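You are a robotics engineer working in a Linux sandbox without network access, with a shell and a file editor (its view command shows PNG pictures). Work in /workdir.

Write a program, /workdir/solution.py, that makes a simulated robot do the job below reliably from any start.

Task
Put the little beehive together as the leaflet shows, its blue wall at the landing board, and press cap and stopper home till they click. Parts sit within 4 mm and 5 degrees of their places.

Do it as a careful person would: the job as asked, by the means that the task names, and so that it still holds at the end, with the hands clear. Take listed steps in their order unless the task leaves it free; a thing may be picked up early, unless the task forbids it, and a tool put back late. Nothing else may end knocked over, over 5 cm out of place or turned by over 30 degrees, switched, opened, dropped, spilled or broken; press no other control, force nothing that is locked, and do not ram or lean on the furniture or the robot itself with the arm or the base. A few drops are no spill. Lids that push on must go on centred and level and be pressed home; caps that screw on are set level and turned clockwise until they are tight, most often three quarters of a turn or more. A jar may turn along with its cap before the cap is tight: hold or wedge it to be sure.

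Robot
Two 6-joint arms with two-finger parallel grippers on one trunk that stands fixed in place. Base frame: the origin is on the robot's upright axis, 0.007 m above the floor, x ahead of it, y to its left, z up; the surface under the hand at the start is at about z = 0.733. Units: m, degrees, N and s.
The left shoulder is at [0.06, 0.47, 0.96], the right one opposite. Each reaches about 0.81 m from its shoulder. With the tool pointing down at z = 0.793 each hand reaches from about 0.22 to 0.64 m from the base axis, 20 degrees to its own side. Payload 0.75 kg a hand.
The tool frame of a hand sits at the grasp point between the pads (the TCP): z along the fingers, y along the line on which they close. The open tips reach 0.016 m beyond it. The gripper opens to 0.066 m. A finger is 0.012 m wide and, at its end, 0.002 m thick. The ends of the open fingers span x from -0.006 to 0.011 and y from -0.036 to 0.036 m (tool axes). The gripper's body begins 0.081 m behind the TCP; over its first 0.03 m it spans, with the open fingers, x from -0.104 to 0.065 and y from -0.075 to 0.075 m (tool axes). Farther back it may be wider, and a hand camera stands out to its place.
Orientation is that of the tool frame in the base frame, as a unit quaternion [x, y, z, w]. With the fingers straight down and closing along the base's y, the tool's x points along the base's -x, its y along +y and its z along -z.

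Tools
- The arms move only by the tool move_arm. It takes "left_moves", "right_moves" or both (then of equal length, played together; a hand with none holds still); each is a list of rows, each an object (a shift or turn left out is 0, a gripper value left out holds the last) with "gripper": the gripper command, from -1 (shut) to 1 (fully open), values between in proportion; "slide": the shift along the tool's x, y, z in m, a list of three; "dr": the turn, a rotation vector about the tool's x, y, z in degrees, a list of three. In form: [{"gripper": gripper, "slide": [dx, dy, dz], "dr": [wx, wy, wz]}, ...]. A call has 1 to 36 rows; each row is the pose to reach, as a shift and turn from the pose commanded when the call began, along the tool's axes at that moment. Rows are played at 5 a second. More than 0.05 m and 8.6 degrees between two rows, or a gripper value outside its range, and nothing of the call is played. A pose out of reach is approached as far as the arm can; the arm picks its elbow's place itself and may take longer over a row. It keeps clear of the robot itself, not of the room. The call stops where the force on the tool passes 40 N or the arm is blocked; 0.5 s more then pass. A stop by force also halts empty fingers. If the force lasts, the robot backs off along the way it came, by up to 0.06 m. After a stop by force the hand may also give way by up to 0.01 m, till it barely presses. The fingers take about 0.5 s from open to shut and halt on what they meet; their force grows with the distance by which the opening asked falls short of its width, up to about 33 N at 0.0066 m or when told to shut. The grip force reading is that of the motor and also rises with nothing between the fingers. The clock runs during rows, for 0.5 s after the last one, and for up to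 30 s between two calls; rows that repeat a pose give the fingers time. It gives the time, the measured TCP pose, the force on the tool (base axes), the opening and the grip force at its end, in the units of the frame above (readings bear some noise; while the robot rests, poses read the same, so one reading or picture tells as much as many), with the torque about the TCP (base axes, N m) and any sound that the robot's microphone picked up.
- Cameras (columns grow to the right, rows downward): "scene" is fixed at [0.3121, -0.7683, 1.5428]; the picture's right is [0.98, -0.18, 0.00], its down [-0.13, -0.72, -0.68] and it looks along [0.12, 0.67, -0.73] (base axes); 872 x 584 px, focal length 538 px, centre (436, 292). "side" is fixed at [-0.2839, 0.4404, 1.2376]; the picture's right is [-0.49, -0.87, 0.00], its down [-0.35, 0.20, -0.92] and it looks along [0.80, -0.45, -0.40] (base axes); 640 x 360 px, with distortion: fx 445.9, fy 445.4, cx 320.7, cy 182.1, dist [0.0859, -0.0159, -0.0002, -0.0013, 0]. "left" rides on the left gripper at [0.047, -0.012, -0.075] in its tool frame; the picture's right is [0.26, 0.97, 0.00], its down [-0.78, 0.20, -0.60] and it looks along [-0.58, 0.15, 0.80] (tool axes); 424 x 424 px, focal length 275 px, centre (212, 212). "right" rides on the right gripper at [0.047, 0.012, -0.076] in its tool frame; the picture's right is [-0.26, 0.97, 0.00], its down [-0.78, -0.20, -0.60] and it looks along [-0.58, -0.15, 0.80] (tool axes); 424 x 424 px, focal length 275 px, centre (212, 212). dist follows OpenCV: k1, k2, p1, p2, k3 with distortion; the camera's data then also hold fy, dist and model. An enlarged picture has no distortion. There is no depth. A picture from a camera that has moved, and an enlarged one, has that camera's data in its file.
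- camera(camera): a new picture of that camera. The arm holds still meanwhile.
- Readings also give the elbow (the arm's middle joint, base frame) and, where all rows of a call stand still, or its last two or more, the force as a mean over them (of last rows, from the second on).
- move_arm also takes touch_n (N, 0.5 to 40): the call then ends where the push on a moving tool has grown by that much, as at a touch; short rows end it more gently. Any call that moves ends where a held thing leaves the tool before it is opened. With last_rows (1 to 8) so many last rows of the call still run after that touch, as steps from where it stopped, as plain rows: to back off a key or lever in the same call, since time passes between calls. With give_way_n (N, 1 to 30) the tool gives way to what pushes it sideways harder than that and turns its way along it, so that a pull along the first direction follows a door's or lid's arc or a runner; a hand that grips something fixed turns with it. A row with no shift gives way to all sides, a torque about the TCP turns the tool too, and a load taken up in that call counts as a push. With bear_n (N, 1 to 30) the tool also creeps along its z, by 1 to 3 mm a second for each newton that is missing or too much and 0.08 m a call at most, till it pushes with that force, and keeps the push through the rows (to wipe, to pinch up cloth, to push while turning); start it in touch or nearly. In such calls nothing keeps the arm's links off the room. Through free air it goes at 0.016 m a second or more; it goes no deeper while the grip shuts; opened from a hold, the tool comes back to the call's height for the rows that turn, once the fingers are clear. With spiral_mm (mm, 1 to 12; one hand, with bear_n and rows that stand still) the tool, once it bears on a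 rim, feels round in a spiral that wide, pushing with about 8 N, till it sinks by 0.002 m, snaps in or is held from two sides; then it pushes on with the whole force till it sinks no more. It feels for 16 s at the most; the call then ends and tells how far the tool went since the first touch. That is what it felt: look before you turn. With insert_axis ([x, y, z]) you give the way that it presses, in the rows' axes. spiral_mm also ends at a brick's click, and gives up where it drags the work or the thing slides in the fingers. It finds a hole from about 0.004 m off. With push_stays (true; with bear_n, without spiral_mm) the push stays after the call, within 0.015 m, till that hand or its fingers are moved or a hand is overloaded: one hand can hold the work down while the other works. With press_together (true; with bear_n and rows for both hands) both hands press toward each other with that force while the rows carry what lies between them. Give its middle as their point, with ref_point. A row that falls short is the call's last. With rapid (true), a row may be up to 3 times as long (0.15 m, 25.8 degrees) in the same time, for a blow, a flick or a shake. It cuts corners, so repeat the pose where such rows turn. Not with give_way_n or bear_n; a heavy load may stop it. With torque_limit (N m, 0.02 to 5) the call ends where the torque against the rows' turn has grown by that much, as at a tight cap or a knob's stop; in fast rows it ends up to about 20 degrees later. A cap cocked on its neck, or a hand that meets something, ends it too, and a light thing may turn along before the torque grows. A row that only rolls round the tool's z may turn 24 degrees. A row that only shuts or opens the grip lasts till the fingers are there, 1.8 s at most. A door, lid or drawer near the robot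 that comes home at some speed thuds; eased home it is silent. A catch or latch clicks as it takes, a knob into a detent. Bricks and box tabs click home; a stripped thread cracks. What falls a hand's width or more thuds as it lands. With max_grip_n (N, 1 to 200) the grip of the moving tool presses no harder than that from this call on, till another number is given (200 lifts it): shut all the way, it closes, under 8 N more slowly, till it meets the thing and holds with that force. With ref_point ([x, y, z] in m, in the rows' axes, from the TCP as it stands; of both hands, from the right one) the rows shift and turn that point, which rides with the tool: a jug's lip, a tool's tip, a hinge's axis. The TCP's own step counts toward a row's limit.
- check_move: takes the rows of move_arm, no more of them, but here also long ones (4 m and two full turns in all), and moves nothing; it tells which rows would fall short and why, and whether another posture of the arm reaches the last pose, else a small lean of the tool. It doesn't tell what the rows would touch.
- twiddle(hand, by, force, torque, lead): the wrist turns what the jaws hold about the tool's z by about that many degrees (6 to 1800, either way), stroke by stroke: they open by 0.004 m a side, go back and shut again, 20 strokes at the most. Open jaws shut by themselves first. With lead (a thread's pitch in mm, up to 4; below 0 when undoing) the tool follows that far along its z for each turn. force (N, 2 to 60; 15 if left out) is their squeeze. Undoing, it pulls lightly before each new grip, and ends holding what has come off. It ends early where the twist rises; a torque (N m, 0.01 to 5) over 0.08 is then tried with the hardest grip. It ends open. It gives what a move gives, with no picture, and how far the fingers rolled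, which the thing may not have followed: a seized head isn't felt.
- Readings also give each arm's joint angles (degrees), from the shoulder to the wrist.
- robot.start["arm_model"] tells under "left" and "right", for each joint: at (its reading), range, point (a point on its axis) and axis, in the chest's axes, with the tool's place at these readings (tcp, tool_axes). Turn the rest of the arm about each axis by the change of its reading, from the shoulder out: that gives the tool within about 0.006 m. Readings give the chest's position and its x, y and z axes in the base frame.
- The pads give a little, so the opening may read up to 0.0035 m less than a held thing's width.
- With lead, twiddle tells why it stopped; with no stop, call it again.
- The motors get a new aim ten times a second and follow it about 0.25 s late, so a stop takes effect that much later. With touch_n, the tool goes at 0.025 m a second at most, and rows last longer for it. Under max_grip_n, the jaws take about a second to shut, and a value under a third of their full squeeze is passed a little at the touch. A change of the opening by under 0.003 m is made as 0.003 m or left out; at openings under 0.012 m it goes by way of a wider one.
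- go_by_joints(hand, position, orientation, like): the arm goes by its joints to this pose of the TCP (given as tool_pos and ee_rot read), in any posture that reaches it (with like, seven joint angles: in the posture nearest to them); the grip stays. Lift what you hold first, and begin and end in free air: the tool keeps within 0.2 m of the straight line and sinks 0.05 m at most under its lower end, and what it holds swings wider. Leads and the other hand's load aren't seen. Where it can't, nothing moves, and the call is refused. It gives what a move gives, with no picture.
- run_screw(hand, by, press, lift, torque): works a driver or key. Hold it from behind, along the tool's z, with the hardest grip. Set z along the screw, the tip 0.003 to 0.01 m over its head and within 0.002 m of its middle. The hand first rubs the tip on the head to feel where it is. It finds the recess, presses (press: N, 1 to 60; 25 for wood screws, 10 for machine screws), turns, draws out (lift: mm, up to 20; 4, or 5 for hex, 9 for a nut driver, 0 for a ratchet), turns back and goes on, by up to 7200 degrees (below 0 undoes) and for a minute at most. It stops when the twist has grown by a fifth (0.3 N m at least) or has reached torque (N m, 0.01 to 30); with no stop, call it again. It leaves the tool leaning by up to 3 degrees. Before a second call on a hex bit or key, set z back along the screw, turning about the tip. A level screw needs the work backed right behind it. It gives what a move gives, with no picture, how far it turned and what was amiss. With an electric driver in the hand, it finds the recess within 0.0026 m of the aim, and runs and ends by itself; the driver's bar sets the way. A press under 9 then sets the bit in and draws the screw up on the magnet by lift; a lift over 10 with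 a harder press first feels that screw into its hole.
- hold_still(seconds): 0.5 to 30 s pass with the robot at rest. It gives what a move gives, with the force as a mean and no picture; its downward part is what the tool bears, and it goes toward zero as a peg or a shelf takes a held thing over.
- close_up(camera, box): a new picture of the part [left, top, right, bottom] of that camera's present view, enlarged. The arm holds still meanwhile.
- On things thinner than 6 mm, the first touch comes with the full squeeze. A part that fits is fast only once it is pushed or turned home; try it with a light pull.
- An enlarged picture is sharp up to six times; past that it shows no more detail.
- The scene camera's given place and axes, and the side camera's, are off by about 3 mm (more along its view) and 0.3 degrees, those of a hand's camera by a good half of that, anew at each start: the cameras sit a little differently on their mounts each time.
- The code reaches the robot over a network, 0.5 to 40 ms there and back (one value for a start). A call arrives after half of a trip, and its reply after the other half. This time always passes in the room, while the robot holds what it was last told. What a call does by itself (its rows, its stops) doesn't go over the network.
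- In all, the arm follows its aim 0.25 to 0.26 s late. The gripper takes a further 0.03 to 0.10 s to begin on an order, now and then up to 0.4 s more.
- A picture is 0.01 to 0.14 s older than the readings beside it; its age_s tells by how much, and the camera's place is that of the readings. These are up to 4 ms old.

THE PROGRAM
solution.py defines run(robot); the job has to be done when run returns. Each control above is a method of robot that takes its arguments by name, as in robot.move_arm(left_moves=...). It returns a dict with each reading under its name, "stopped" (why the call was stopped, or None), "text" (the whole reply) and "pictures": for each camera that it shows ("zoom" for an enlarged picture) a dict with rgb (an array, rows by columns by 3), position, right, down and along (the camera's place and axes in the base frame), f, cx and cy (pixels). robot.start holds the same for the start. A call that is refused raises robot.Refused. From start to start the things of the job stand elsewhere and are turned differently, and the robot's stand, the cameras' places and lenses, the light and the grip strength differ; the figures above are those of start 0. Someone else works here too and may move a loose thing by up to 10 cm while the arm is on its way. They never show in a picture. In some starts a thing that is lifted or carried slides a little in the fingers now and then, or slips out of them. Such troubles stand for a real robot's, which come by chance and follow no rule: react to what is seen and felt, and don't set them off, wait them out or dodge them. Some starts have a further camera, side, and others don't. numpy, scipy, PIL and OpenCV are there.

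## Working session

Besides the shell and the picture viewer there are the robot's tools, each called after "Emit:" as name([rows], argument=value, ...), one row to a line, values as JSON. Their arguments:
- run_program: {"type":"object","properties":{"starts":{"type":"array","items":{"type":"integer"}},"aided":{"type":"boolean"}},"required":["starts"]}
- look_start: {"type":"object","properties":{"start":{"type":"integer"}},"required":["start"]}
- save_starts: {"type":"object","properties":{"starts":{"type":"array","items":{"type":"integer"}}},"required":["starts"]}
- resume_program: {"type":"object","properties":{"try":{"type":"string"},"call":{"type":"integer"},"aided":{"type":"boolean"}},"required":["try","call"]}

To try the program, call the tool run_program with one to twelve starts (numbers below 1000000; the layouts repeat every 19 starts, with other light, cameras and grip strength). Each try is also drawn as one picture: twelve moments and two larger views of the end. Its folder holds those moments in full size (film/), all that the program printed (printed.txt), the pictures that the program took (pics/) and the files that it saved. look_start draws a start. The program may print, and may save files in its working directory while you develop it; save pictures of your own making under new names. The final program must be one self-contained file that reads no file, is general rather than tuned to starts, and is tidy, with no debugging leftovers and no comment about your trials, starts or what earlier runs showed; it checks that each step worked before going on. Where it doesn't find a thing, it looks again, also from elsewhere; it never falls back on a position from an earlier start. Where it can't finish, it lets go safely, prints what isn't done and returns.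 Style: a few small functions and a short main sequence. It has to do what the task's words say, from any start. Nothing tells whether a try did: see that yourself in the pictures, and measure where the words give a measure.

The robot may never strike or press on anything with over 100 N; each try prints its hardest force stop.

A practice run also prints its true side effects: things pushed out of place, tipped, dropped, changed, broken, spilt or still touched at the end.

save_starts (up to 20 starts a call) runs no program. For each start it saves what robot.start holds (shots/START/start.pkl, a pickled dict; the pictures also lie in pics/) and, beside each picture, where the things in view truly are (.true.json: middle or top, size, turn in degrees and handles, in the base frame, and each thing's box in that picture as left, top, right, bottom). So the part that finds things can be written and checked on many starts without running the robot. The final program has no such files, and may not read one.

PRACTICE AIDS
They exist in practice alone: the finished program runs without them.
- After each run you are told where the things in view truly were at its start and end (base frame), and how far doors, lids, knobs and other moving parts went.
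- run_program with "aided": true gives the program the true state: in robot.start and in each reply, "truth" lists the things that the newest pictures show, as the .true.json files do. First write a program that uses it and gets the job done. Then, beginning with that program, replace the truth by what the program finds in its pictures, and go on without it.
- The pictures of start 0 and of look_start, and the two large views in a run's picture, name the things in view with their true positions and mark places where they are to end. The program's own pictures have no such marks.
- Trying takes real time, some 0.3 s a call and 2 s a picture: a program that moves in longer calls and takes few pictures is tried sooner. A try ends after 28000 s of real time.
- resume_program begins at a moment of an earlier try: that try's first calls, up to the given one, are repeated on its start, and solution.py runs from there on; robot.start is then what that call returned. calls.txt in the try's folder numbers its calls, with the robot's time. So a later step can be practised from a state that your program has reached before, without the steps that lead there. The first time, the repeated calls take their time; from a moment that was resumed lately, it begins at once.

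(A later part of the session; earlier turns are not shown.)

```bash
cd /workdir && cat src/g_ways.py src/h_finding.py
```

```text
# ---------------------------------------------------------------- ways through free air

def joint_way(arm, start, end):
    """Postures from one to another, a row apart, easing in and out."""
    T = forward(arm.shoulder, np.linspace(start, end, 7))[0]
    rows = int(6 * max(max(mm / 28, degrees / 5.5) for mm, degrees in map(apart, T, T[1:]))) + 2
    share = np.cumsum(np.minimum(np.minimum(np.arange(rows), np.arange(rows)[::-1]) + 1, 3))
    return start + np.outer(share / share[-1], end - start)


def clearance(bench, arm, postures, gap=None, left_out=()):
    """The room that an arm and its load have at each posture."""
    balls = arm.balls(postures, gap)
    return np.minimum(room(balls, bench.obstacles(*left_out)), room_between(balls, bench.other(arm).balls()))


def detours():
    """Ways to leave a tool pose: up or back at first, then at random."""
    for up, back in ((0, 0), (50, 0), (0, 60), (120, 0), (80, 80), (-60, 0)):
        yield 0, lambda T: shift(z=up) @ T @ shift(z=-back)
    random = np.random.default_rng(0)
    for _ in range(250):
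        twist = spread(45, 14) @ random.normal(size=6) * random.uniform(0.2, 1.5)
        yield random.random(), lambda T: shift(z=25) @ nudged(T, twist) @ shift(z=-15)


def free_way(arm, start, end, clear):
    """Postures that link two others by clear stretches, grown from both ends."""
    outs, ins = [[start]], [[end]]
    for share, leave in detours():
        for ways, opposite in ((outs, ins), (ins, outs)):
            way = ways[int(share * len(ways))]
            q = backward(arm.shoulder, leave(forward(arm.shoulder, way[-1])[0]))
            if not np.allclose(q, way[-1]):
                if not (np.isfinite(strain(q)) and clear(way[-1], q)):
                    continue
                ways.append(way := [*way, q])
            for rest in sorted(opposite, key=lambda other: np.abs(other[-1] - q).sum())[:4]:
                if clear(q, rest[-1]):
                    whole = way + rest[::-1] if ways is outs else rest + way[::-1]
                    for k in range(len(whole) - 2, 0, -1):
                        if clear(whole[k - 1], whole[k + 1]):
                            del whole[k]
                    return whole[1:]
    raise Trouble(f"the {arm.side} arm has no free way")


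def travel(bench, arm, T, gap=None):
    """Takes a hand to a pose by a way that keeps clear of everything."""
    start, end = backward(arm.shoulder, np.array([arm.T, T]))
    at_ends = np.r_[clearance(bench, arm, start[None]), clearance(bench, arm, end[None])]

    def clear(a, b):
        postures = np.linspace(a, b, 2 * len(joint_way(arm, a, b)))
        gone = np.linalg.norm(forward(arm.shoulder, postures)[0][:, None, :3, 3] - [arm.T[:3, 3], T[:3, 3]], axis=2)
        return (clearance(bench, arm, postures) > np.minimum((at_ends - 3 * MM + 0.06 * gone).min(1), 22 * MM)).all()

    stations = [arm.q, *(arm.joints_for(forward(arm.shoulder, q)[0]) for q in free_way(arm, start, end, clear))]
    arm.follow(np.vstack([joint_way(arm, a, b) for a, b in zip(stations, stations[1:])]), gap)


def park(bench, arm):
    """Folds an arm out of the way, its camera facing the middle of the table."""
    posture = np.array([-66 * np.sign(arm.shoulder[1]), -25, 115, 0, 72, 0]) * DEG
    if np.abs(arm.q - posture).max() > 10 * DEG:
        travel(bench, arm, forward(arm.shoulder, posture)[0])
# ---------------------------------------------------------------- finding things

LIKELY, CERTAIN = 0.13, 0.24  # how well edges and colours must agree with a thing


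def lying(shape):
    """The attitudes in which a shape can rest on a table, each with its middle over the origin."""
    hull, found = Solid(shape.corners / MM, "mat"), []
    for *normal, distance in hull.planes:
        T = pose((0, 0, -distance), Rotation.align_vectors([-UP], [normal])[0].as_matrix())
        T = pose(-apply(T, shape.middle) * [1, 1, 0]) @ T
        corners = apply(T, hull.corners)
        foot = cv2.convexHull(np.float32(corners[corners[:, 2] < 0.05 * MM, :2] / MM))
        steadiness = cv2.pointPolygonTest(foot, (0, 0), True) * MM / apply(T, shape.middle)[2]
        found.append((steadiness, T))
    kept = []
    for steadiness, T in sorted(found, key=lambda item: -item[0]):
        if steadiness > 0.03 and all(T[2, :3] @ other[2, :3] < 0.6 for other in kept):
            kept.append(T)
    return kept


def merged(bodies):
    """One shape for a group of bodies, in the frame of the first."""
    return Shape([Solid(apply(inv(bodies[0].T) @ body.T, solid.corners) / MM, solid.paint)
                  for body in bodies for solid in body.shape.solids])


def unexplained(view, pixels, known):
    """The paints at a grid of pixels, and which of them show a known body or lie beyond the picture."""
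    paints = view.paints(pixels)
    _, owner, paint, _ = trace(view, pixels.reshape(-1, 2), known)
    fits = paints.reshape(len(paint), -1)[np.arange(len(paint)), paint] > 0.2
    return paints, (fits & (owner >= 0)).reshape(pixels.shape[:2]) | ~view.shows(pixels)


def guesses(view, shape, attitudes, level, known, count=5):
    """Poses on the table at which the colours in a view suit the shape, with their scores."""
    height = level + np.mean([apply(T, shape.middle)[2] for T in attitudes])
    pitch = min(shape.radius / 4, 12 * MM)
    ground = np.moveaxis(np.mgrid[0.15:1.0:pitch, -0.95:0.95:pitch, height:height + 1:2][..., 0], 0, -1)
    pixels, depth = view.project(ground)
    paints, taken = unexplained(view, pixels, known)
    paints[taken] = 0
    sizes = np.zeros(len(PAINTS))
    for solid, (_, half) in zip(shape.solids, shape.blocks):
        sizes[PAINTS.index(solid.paint)] += np.sort(half)[1:].prod()
    blur = lambda image, k: cv2.GaussianBlur(image, (0, 0), k * shape.radius / pitch)
    presence = np.exp(np.log(blur(paints, 0.4) + 0.01) @ sizes / sizes.sum()) * np.minimum(blur(paints[..., 0], 1), 0.25)
    found = []
    for _ in range(count):
        cell = np.unravel_index(presence.argmax(), presence.shape)
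        if presence[cell] < 0.005:
            break
        presence[np.linalg.norm(ground - ground[cell], axis=2) < shape.radius * 0.9] = 0
        lattice = pixels[cell] + np.mgrid[-24:25, -24:25].T * view.f * shape.radius / depth[cell] / 13
        patch, taken = unexplained(view, lattice, known)
        patch[..., 0] = 0.6 * patch[..., 0] + 0.4 * (1 - patch[..., sizes.argmax()])
        patch[taken] = [0.7] + [0.25] * (len(PAINTS) - 1)
        for attitude, yaw in itertools.product(attitudes, range(0, 360, 15 if shape.radius > 0.03 else 90)):
            T = pose((*ground[cell][:2], level)) @ turn("z", yaw) @ attitude
            _, owner, paint, _ = trace(view, lattice[9:-9, 9:-9].reshape(-1, 2), [Body("guess", shape, T)])
            inside, paint = np.float32(owner == 0).reshape(31, 31), paint.reshape(31, 31)
            ring = cv2.dilate(inside, np.ones((5, 5))) - inside
            weight = inside / (inside.sum() + 1) * 0.6 + ring / (ring.sum() + 1) * 0.4
            scores = sum(cv2.matchTemplate(patch[..., k], weight * (paint == k), cv2.TM_CCORR) for k in np.unique(paint))
            ray = view.rays(lattice[15:, 15:][np.unravel_index(scores.argmax(), scores.shape)])
            spot = view.T[:3, 3] + ray * (height - view.T[2, 3]) / ray[2]
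            found.append((scores.max(), pose(spot - ground[cell]) @ T))
    return found


def agreement(view, bodies, others):
    """How well the colours agree where the bodies should show, and the share of them that shows."""
    corners = view.project(np.vstack([body.corners for body in bodies]))[0]
    lattice = corners.min(0) + np.mgrid[0:1:32j, 0:1:32j].T * np.ptp(corners, axis=0)
    pixels = lattice.reshape(-1, 2)
    depth, owner, paint, _ = trace(view, pixels, bodies)
    shown = (owner >= 0) & (owner < len(bodies)) & view.shows(pixels) & (depth < trace(view, pixels, others)[0] + 2 * MM)
    fits = view.paints(lattice).reshape(len(pixels), -1)[shown, paint[shown]]
    return np.minimum(fits * 3, 1).sum() / (shown.sum() + 3), min(shown.mean() / 0.55, 1)


def attitudes_of(name):
    """How a thing may stand, lie or lean when it is laid out."""
    shape = SHAPES[name]
    upright = pose(-shape.middle * [1, 1, 0])
    if "slide" not in name:
        return [upright]
    return [*lying(shape)[:2], shift(z=19) @ turn("x", 53) @ pose(-shape.middle)]


class Search:
    """The search for a group of bodies, with the wide and the enlarged pictures that it has used so far."""

    def __init__(self, bench, group):
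        self.bench, self.group, self.body, self.shape = bench, group, group[0], merged(group)
        self.merit, self.views, self.zooms = 0.0, [], []

    def pictures_of(self, trial, owner):
        """The enlarged pictures, from different outlooks, that show the bodies best."""
        middle, view = apply(trial[0].T, self.shape.middle), self.views[-1]
        near = {wide: zoom for spot, wide, zoom in self.zooms if np.linalg.norm(spot - middle) < 0.5 * self.shape.radius}
        worth = lambda picture: np.prod(agreement(picture, trial, self.bench.bodies))
        if view not in near and worth(view) > 0.08:
            near[view] = self.bench.shoot(owner, around(middle, 0.85 * self.shape.radius / MM))
            self.zooms.append((middle, view, near[view]))
        return sorted(near.values(), key=worth)[-3:]

    def trial(self, T, owner):
        """Fits the bodies from a guessed pose; gives how well they then agree, their pose and how much of them was seen."""
        trial, known = [Body(body.name, body.shape, T @ inv(self.body.T) @ body.T) for body in self.group], self.bench.bodies
        tilt = 0 if T[2, 2] > 0.999 and "slide" not in self.body.name else 4
        play = Play(trial, spread((7, 7, 3 if tilt or len(self.views) == 1 else 1), (tilt, tilt, 6)), apply(T, self.shape.middle))
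        if T is not self.body.T:
            fit(self.views[-1:], trial, [play], known, (12, 9), 3)
        zooms = self.pictures_of(trial, owner)
        if not zooms:
            return 0.0, T, 0.0
        lenses = [Play([zoom], spread(1.5, 0)) for zoom in zooms]
        support = fit(zooms, trial, [play, *lenses], known, (24, 10, 5)).values()
        (colour, shown), overall = [np.transpose([agreement(view, trial, known) for view in views]) + 1e-6
                                    for views in (zooms, self.views)]
        for lens in lenses:
            lens.set(np.zeros(3))
        merit = sum(share * n for share, n in support) / (sum(n for _, n in support) + 5) * np.tanh(2 * shown.sum())
        merit *= np.average(colour, weights=shown) ** 2 * min(np.average(overall[0], weights=overall[1]) / 0.6, 1) ** 2
        sunk = trial[0].corners[:, 2].min() - apply(T, self.body.shape.corners)[:, 2].min()
        return merit * np.exp(-(sunk / (10 * MM)) ** 4), trial[0].T, shown.sum()

    def go_on(self, owner, view):
        """Puts the bodies where they agree best with this view and the earlier ones; tells whether that is certain."""
        bench, body = self.bench, self.body
        self.views.append(view)
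        ranked = guesses(view, self.shape, attitudes_of(body.name), bench.table.T[2, 3], bench.bodies)
        ranked = sorted((guess for guess in ranked if bench.on_table(apply(guess[1], self.shape.middle))), key=first)[::-1]
        starts = [body.T] * int(self.merit > 0)
        for score, T in ranked:
            new = not any(np.less(apart(T, other), (25, 20)).all() for other in starts)
            if new and len(starts) < 8 and score > max(0.42, ranked[0][0] - 0.15):
                starts.append(T)
        found = [(0.0, body.T, 0.0, None), *((*self.trial(T, owner), None) for T in starts)]
        if starts and body.name == "floor":
            found.append((*self.trial(max(found, key=first)[1] @ turn("z", 180), owner), None))
        rack, seats = SLOTS.get(body.name, ("", ()))
        for base, seat in itertools.product(bench.named(rack), seats):
            merit, T, seen = self.trial(base.T @ seat, owner)
            found.append((1.3 * merit * (apart(T, base.T @ seat)[0] < 8), T, seen, base))
        self.merit, T, seen, body.base = max(found, key=first)
        move(self.group, T)
        return self.merit > CERTAIN and seen > 1.1


def level_table(bench):
    """Puts all that is known on one level table, and sets the fixed camera's lean by it."""
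    grounds = [body for body in bench.bodies if not body.base]
    level = np.median([body.corners[:, 2].min() for body in grounds])
    for ground in grounds:
        ray = ground.middle - bench.lens.T[:3, 3]
        move(bench.group(ground), pose(ray * (level - ground.corners[:, 2].min()) / ray[2]) @ ground.T)
    views = [bench.shoot(bench, apply(ground.T, merged(bench.group(ground)).corners)) for ground in grounds]
    plays = [Play(bench.group(ground), spread((3, 3, 0), (0, 0, 0.5))) for ground in grounds]
    plays += [Play(bench.bodies, spread((0, 0, 3), 0)), Play([bench.lens, *views], spread(0, (0.25, 0.25, 0)))]
    fit(views, bench.bodies, plays, limits=(8, 8, 5))
    bench.table.T = pose(grounds[0].corners.min(0) * UP)


def outlooks(bench):
    """The cameras in turn, those on the hands from several places high over the table."""
    for arm in bench.arms:
        park(bench, arm)
    yield bench
    for arm in bench.arms[::-1]:
        inward = -np.sign(arm.shoulder[1])
        for waist, pitch, elbow, bend, roll in ((30, -5, 90, 95, 0), (50, 15, 65, 115, 35), (10, 22, 55, 105, -80)):
            travel(bench, arm, forward(arm.shoulder, np.array([inward * waist, pitch, elbow, 0, bend, inward * roll]) * DEG)[0])
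            yield arm
        park(bench, arm)


def look_for(bench, owner, searches):
    """Looks with one camera for the things that are lost or in doubt."""
    view = bench.glance(owner)
    bench.chart(view)
    for search in list(searches):
        bench.bodies = [body for body in bench.bodies if body not in search.group]
        if search.go_on(owner, view):
            searches.remove(search)
        if search.merit > LIKELY:
            bench.bodies += search.group


def find_lost(bench):
    """Searches for the things that are lost, from as many places as it takes."""
    searches, owners = [Search(bench, group) for group in bench.lost], outlooks(bench)
    while searches and (owner := next(owners, None)):
        look_for(bench, owner, searches)
    bench.lost = [group for group in bench.lost if group[0] not in bench.bodies]


def take_stock(bench):
    """Checks that things are where they are thought to be, and searches for those that are not."""
    for arm in bench.arms:
        park(bench, arm)
    support = bench.look(bench.resting()[0], around([body.middle for body in bench.resting()], 50))
    for body in bench.resting():
        if body in bench.bodies and support[body][0] < 0.2 and astray(bench.look(body, scale=3)[body]):
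            bench.lose(body)
    find_lost(bench)


def survey(bench):
    """Finds everything on the table."""
    for name in ("floor", "roof", "crown board", "wall rack", "frame rack", "holder", "feeder",
                 "yellow slide", "green slide", "cage", "stopper", "cap"):
        ground = Body(name, SHAPES[name], np.eye(4))
        bench.lost.append([ground, *(Body(kind, SHAPES[kind], seat, ground) for kind, seat in STOCK.get(name, ()))])
    searches = [Search(bench, group) for group in bench.lost]
    for owner in outlooks(bench):
        look_for(bench, owner, searches)
        if owner is bench and bench.bodies:
            level_table(bench)
    bench.lost = [group for group in bench.lost if group[0] not in bench.bodies]
    for body in bench.bodies:
        body.home = body.T
```

```bash
cd /workdir && cat src/i_grasps.py src/j_handling.py
```

```text
# ---------------------------------------------------------------- choosing grasps

LIFT, HOVER = 24, 12
HAND_OVER_COST = 3.0
CLOSING = {"x": [turn("z", 90)], "y": [np.eye(4)], "z": [turn("x", 90)], "round": [turn("z", a) for a in range(0, 180, 30)]}


class Grasps:
    """All the ways to pinch a shape: tool poses in its frame, with the widths between the fingers."""

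    def __init__(self, shape, pinches):
        options = [(shift(*point) @ axes, turn("y", tilt) @ turn("z", flip) @ shift(*-PINCH), width)
                   for axis, width, points in pinches for point in points for axes in CLOSING[axis]
                   for tilt in range(0, 360, 15) for flip in (0, 180) if axis != "round" or 90 <= tilt <= 270]
        at, tool, width = map(np.array, zip(*options))
        free = room(placed(at @ tool, np.array([hand_balls(w + 4) for w in width])), [Body("", shape, np.eye(4))]) > 0.4 * MM
        self.at, self.tool, self.width = at[free], tool[free], width[free]
        self.T = self.at @ self.tool

    def askew(self, degrees):
        """The same grasps with the fingers leaning against the faces that they pinch."""
        return self.at @ turn("x", degrees) @ self.tool

    def beside(self, hold, width):
        """The cost of each grasp as a second one, while another hand has this hold."""
        coarse = np.r_[0, 1, 5, 8, 11, 13:22, 22, 23, 27, 30, 33, 35:len(hand_balls(0))]
        if not hasattr(self, "balls"):
            self.balls = placed(self.T, np.array([hand_balls(w + 12)[coarse] for w in self.width])).astype(np.float32)
        gap = room_between(placed(hold, hand_balls(width + 12)[coarse]).astype(np.float32), self.balls) / MM
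        facing = np.maximum(-self.T[:, :3, 2] @ hold[:3, 2], 0)
        return np.where(gap > 6, (np.maximum(18 - gap, 0) / 9) ** 2 + 2 * facing ** 2, np.inf)

    def pairs(self):
        return np.array([self.beside(T, width) for T, width in zip(self.T, self.width)])


@functools.cache
def grasps_of(name):
    return Grasps(SHAPES[name], PINCHES[name])


def twist_cost(part, holds, tools):
    """How hard its weight twists a part between the fingers."""
    lever = (np.linalg.inv(holds) @ np.r_[part.shape.middle, 1])[..., :3] - PINCH * MM
    torque = np.cross(lever, tools[..., 2, :3]) * HEFT.get(part.name, 0.15)
    return ((torque / [0.12, 0.05, 0.12]) ** 2).sum(-1)


def nearness_cost(balls, bodies):
    """The cost of each set of balls for coming near the bodies."""
    spare = room(balls * [1, 1, 1, 1.1], bodies, 8 * MM) / MM
    return np.where(spare > -1.5, ((8 - spare) / 4.5) ** 2, np.inf)


def tightness(bench, arm, part, tools, gaps):
    """The cost of stacks of tool poses (way point, grasp): for strain, and for coming near other things."""
    q = backward(arm.shoulder, tools)
    cost = strain(q).max(0) + np.where(np.ptp(q, axis=0).max(1) < 80 * DEG, 0, np.inf)
    k = np.nonzero(np.isfinite(cost))[0]
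    if len(k):
        hands = np.array([hand_balls(gap) for gap in gaps[k]])
        balls = np.array([arm_balls(arm.shoulder, postures[k], hands) for postures in q])
        cost[k] += nearness_cost(balls, bench.obstacles(part)).max(0)
    return cost


def leans(part):
    """By how much the fingers may lean against the faces that they pinch, each with its cost."""
    most = 30 if "wall" in part.name or part.name == "roof" else 10
    return [(degrees, (degrees / 8) ** 2) for degrees in sorted(range(-most, most + 1, 5), key=abs)]


def pick_costs(bench, arm, part, lift=LIFT):
    """For each grasp the cost of taking the part with it, and by how much the fingers have to lean."""
    grasps = grasps_of(part.name)
    cost, lean = np.full(len(grasps.T), np.inf), np.zeros(len(grasps.T))
    for degrees, price in leans(part):
        k = np.nonzero(cost > price + 2)[0]
        tools = part.T @ grasps.askew(degrees)[k]
        way = np.array([tools, tools @ shift(z=-20), tools @ shift(z=-50), shift(z=lift) @ tools])
        new = tightness(bench, arm, part, way, grasps.width[k] + 8 + abs(degrees) / 2) + price
        new += twist_cost(part, grasps.T[k], tools) * (lift > 0) + 0.5 * (1 + tools[:, 2, 2])
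        lean[k], cost[k] = np.where(new < cost[k], degrees, lean[k]), np.minimum(new, cost[k])
    return cost, lean


def slant_cost(part, holds, seat):
    """How ill these holds suit pushing the part straight down into its seat."""
    tools = seat @ holds
    aside = (tools @ np.r_[PINCH * MM, 1])[:, :2] - apply(seat, part.shape.middle)[:2]
    return 6 * (1 + tools[:, 2, 2]) + (aside ** 2).sum(1) / (25 * MM) ** 2 + twist_cost(part, holds, tools)


def place_costs(bench, arm, part, place, holds, widths):
    """For each hold the cost of setting the part in its place, and the best of the place's equal seats."""
    costs = []
    for seat in place.poses():
        tools = shift(z=place.drop) @ seat @ holds
        cost = slant_cost(part, holds, seat) * (1 if place.base else 0.2)
        k = np.nonzero(cost < 12)[0]
        rise = place.entry - place.drop
        way = np.array([tools, tools @ shift(z=-30), shift(z=rise / 2) @ tools, shift(z=rise + HOVER) @ tools])
        cost[cost >= 12] = np.inf
        cost[k] += tightness(bench, arm, part, way[:, k], widths[k] + 5)
        costs.append(cost)
    return np.min(costs, 0), np.argmin(costs, 0)


def onward_costs(bench, part, place, hand_overs):
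    """For each arm and grasp the cost of getting the part to its place with at most so many hand-overs."""
    grasps = grasps_of(part.name)
    direct = {arm: place_costs(bench, arm, part, place, grasps.T, grasps.width)[0] for arm in bench.arms}
    costs = direct
    for _ in range(hand_overs):
        costs = {arm: np.minimum(direct[arm], HAND_OVER_COST + (grasps.pairs + costs[bench.other(arm)]).min(1))
                 for arm in bench.arms}
    return costs


@functools.cache
def meeting_poses():
    """Poses of a tool between the shoulders, high over the table."""
    return np.array([pose(position) @ turn("z", yaw) @ turn("y", 180 - tilt) @ turn("z", roll - yaw)
                     for position in grid((0.3, 0.42), (-0.1, 0, 0.1), (1.0, 1.1)) for tilt in (0, 22, 45, 68, 90)
                     for yaw in range(0, 360, 30 if tilt else 360) for roll in range(0, 360, 30)])


def plan_meeting(bench, giver, onward):
    """The taker's best grasp for a hand-over, with the pose at which the giver holds the part out."""
    part, taker = giver.held, bench.other(giver)
    grasps, best = grasps_of(part.name), (np.inf, None, None)
    giving = strain(backward(giver.shoulder, meeting_poses())) + twist_cost(part, giver.hold, meeting_poses())
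    tools, giving = meeting_poses()[giving < 6], giving[giving < 6]
    costs = grasps.beside(giver.hold, giver.gap) + onward
    for k in np.argsort(costs)[:40]:
        if costs[k] + 0.5 >= best[0]:
            break
        takes = tools @ inv(giver.hold) @ grasps.T[k]
        q = backward(taker.shoulder, np.array([takes, takes @ shift(z=-55)]))
        total = costs[k] + giving + strain(q).max(0) + twist_cost(part, grasps.T[k], takes)
        total += 0.3 * strain(backward(giver.shoulder, tools @ shift(z=-45))) + 99 * (np.ptp(q, axis=0).max(1) > 1)
        few = np.argsort(total)[:12]
        a = giver.balls(backward(giver.shoulder, tools[few]))
        b = taker.balls(q[0, few], grasps.width[k])
        free = (room(np.hstack([a, b]), bench.obstacles()) > 0.03) & (room_between(a[:, -12:], b[:, -12:]) > 0.03)
        for j in few[free][:1]:
            best = min(best, (total[j], k, tools[j]), key=first)
    if best[0] > 90:
        raise Trouble(f"the {part.name} cannot be passed to the other hand")
    return best[1:]


class Place:
    """Where a part goes: one of several equal seats, on the hive's floor or on the table.

    Heights over the seat (mm): at entry the part reaches the hive, at mouth the fit gets close, at drop it is let go.
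    """

    def __init__(self, name, seats, entry, mouth=0, drop=0):
        self.name, self.seats, self.entry, self.mouth, self.drop, self.base = name, seats, entry, mouth, drop, None
        corners = SHAPES[name].corners
        self.feet = corners[np.abs(corners[:, 2] / MM - (76.4 if name in ("feeder", "frame") else 0)) < 1]

    def poses(self):
        return [seat if self.base is None else self.base.T @ seat for seat in self.seats]


def ways(count, seat):
    return [seat @ turn("z", 360 * k / count) for k in range(count)]


FRONT, BACK = shift(0, -63, 30), shift(0, 63, 30) @ turn("z", 180)
LEAFLET = [
    Place("white wall", [BACK], 105, 105), Place("blue wall", [FRONT], 105, 105),
    *(Place("end wall", ways(2, shift(x, 0, 30) @ turn("z", 90)), 105, 105) for x in (-101, 101)),
    Place("yellow slide", [FRONT @ shift(y=-5.5)], 48, 48, drop=28),
    Place("green slide", [BACK @ shift(y=-5.5)], 55, 55, drop=35),
    Place("feeder", ways(2, shift(70, 0, 40.4)), 95, 18.6),
    Place("slab", ways(2, shift(70, 0, 43.4)), 82, 82, drop=18),
    *(Place("frame", ways(2, shift(x, 0, 40.4)), 95, 18.6) for x in (-70, 35, -35, 0)),
    Place("crown board", [shift(0, 0, 125.4)], 10, 10),
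    Place("cage", ways(12, shift(-17.5, 0, 78.6)), 52, 52),
    Place("stopper", ways(12, shift(70, 0, 125.4)), 4.7, 4.7),
    Place("cap", ways(12, shift(-17.5, 0, 141)), 8, 8),
    Place("roof", ways(2, shift(0, 0, 121)), 34, 14),
]
# ---------------------------------------------------------------- taking and passing on

def opening(bench, part, tool, width):
    """The finger gap that leaves the most room both inside and outside the fingers."""
    gaps = np.minimum(width + np.arange(5, 28, 2), 66)
    outside = room(placed(tool, np.array([hand_balls(gap) for gap in gaps])), bench.obstacles(part)) / MM
    return gaps[np.argmax(np.minimum(outside + 1, (gaps - width) / 2) + gaps / 50)]


def confirm(bench, part, points=None, scale=1.0):
    """Looks at a part, and complains if it or the hive does not show where it should be."""
    support = bench.look(part, points, scale)
    for body in (part, *bench.named("floor")):
        if astray(support[body]):
            raise Trouble(f"the {body.name} is not where it was")


def pinch(bench, arm, part, grasp, width):
    """Brings the open fingers round a part, looking on the way, and shuts them."""
    gap = opening(bench, part, part.T @ grasp, width)
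    travel(bench, arm, part.T @ grasp @ shift(z=-50), gap)
    confirm(bench, part, scale=3)
    arm.glide(part.T @ grasp @ shift(z=-22))
    confirm(bench, part, around(apply(part.T @ grasp, PINCH * MM), 30))
    arm.settle(part.T @ grasp @ shift(z=-20), [PINCH * MM], (gap - width) / 4 + 0.5, 3)
    arm.glide(part.T @ grasp, 8, free=False)
    if arm.settle(part.T @ grasp, [PINCH * MM], 1.5, 2, free=False) > 4:
        raise Trouble(f"the fingers do not get round the {part.name}")
    arm.grip(0)
    if not max(width - 4, 0.8) < arm.gap < width + 3:
        arm.grip(gap)
        raise Trouble(f"the fingers missed the {part.name}")


def seize(arm, part, at):
    """Notes that the part is now in the hand, with the pinched place squarely between the fingers."""
    A = inv(arm.T) @ part.T @ at
    swing = Rotation.align_vectors([(0, np.sign(A[1, 1]), 0)], [A[:3, 1]])[0].as_rotvec()
    arm.held, arm.hold, part.base = part, at @ inv(nudged(A, np.r_[0, -A[1, 3], 0, swing])), arm


def let_go(bench, arm, part):
    """Opens the fingers as far as there is room, and draws them back."""
    arm.held = None
    arm.grip(opening(bench, part, arm.T, arm.gap + 1))
    arm.glide(arm.T @ shift(z=-32), 10)


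def take(bench, arm, part, k, lean):
    """Picks a part up with one of its grasps."""
    grasps = grasps_of(part.name)
    pinch(bench, arm, part, grasps.askew(lean)[k], grasps.width[k])
    seize(arm, part, grasps.at[k])
    arm.glide(shift(z=LIFT) @ arm.T, 6, free=False)
    confirm(bench, part, scale=2)


def hand_over(bench, giver, onward):
    """Passes a part to the other hand, which takes it by the grasp that is best for what follows."""
    part, taker = giver.held, bench.other(giver)
    grasps = grasps_of(part.name)
    k, meeting = plan_meeting(bench, giver, onward)
    park(bench, taker)
    travel(bench, giver, meeting)
    pinch(bench, taker, part, grasps.T[k], grasps.width[k])
    seize(taker, part, grasps.at[k])
    let_go(bench, giver, part)
    park(bench, giver)
    return taker


def fetch(bench, part, place):
    """Gets a part into a hand that can set it in its place."""
    if part.base not in bench.arms:
        onward = onward_costs(bench, part, place, 2)
        picks = {arm: pick_costs(bench, arm, part) for arm in bench.arms}
        arm = min(bench.arms, key=lambda arm: (picks[arm][0] + onward[arm]).min())
        costs = picks[arm][0] + onward[arm]
        if not np.isfinite(costs.min()):
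            raise Trouble(f"the {part.name} is out of reach")
        park(bench, bench.other(arm))
        take(bench, arm, part, costs.argmin(), picks[arm][1][costs.argmin()])
    for later in (1, 0, 0):
        arm = part.base
        onward = onward_costs(bench, part, place, later)[bench.other(arm)]
        direct = place_costs(bench, arm, part, place, arm.hold[None], np.array([arm.gap]))[0][0]
        if direct <= HAND_OVER_COST + 1 + (grasps_of(part.name).beside(arm.hold, arm.gap) + onward).min():
            break
        hand_over(bench, arm, onward)
    return part.base


# ---------------------------------------------------------------- setting parts in

def put_down(bench, arm, place):
    """Sets the held part on the table."""
    part = arm.held
    seat = place.poses()[place_costs(bench, arm, part, place, arm.hold[None], np.array([arm.gap]))[1][0]]
    travel(bench, arm, shift(z=place.entry + HOVER) @ seat @ arm.hold)
    confirm(bench, part, scale=3)
    arm.glide(shift(z=-2) @ seat @ arm.hold, 5, free=False)
    part.base, part.T = None, seat
    let_go(bench, arm, part)
    confirm(bench, part, scale=3)


def press_home(arm):
    """Pushes straight down, ever harder, till there is a click; tells whether there was one."""
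    rest, ordered, J = arm.aim, backward(arm.origin, arm.aim), jacobian(arm.shoulder, arm.q)
    torque = -(J[:3] + np.cross(J[3:].T, arm.T[:3, :3] @ PINCH * MM).T)[2]
    for newtons in range(4, 36, 4):
        text = arm.send(np.array(line(arm.aim, forward(arm.origin, ordered + newtons * torque / STIFFNESS)[0], 4, 2)))
        log('press', newtons, arm.force, arm.T[:3, 3] * 1e3)
        if (clicked := "snap" in text or "click" in text) or np.linalg.norm(arm.force) > 32:
            break
    arm.send(np.array(line(arm.aim, rest, 10, 4)))
    return clicked


def set_in(bench, arm, place):
    """Lowers the held part into its place and lets it go."""
    part = arm.held
    costs, choice = place_costs(bench, arm, part, place, arm.hold[None], np.array([arm.gap]))
    seat = lambda: place.poses()[choice[0]]
    goal = lambda height: shift(z=height) @ seat() @ arm.hold
    heights = lambda: (apply(part.T, place.feet) - apply(seat(), place.feet))[:, 2] / MM
    mouth = lambda: around(apply(shift(z=place.mouth) @ seat(), place.feet), 22)
    travel(bench, arm, goal(place.entry + HOVER))
    confirm(bench, part, scale=3)
    if place.entry > place.mouth:
        arm.settle(goal(place.entry + 6), apply(inv(arm.hold), [(0, 0, 0)]), (1.5, 1.5, 5), 3)
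    for attempt in range(5):
        arm.glide(goal(place.mouth + 5), 10)
        confirm(bench, part, mouth())
        arm.settle(goal(place.mouth + 3), apply(inv(arm.hold), place.feet), (0.7, 0.7, 2))
        arm.glide(goal(place.mouth - 7), 3, free=False)
        confirm(bench, part, mouth())
        log('   mouth', offset(seat(), part.T) * SC, heights().max() - place.mouth)
        if heights().max() < place.mouth - 3:
            break
    else:
        raise Trouble(f"the {part.name} does not go in")
    arm.glide(goal(place.drop - 2), 8, free=False)
    log('   down', offset(seat(), part.T) * SC)
    if part.name in ("stopper", "cap"):
        press_home(arm)
    part.base = place.base
    let_go(bench, arm, part)
    part.T = seat()
    confirm(bench, part, scale=3)
    log('   SEATED', part.name, (inv(seat()) @ part.T)[:3, 3] * 1e3, offset(seat(), part.T)[3:] / DEG)
```

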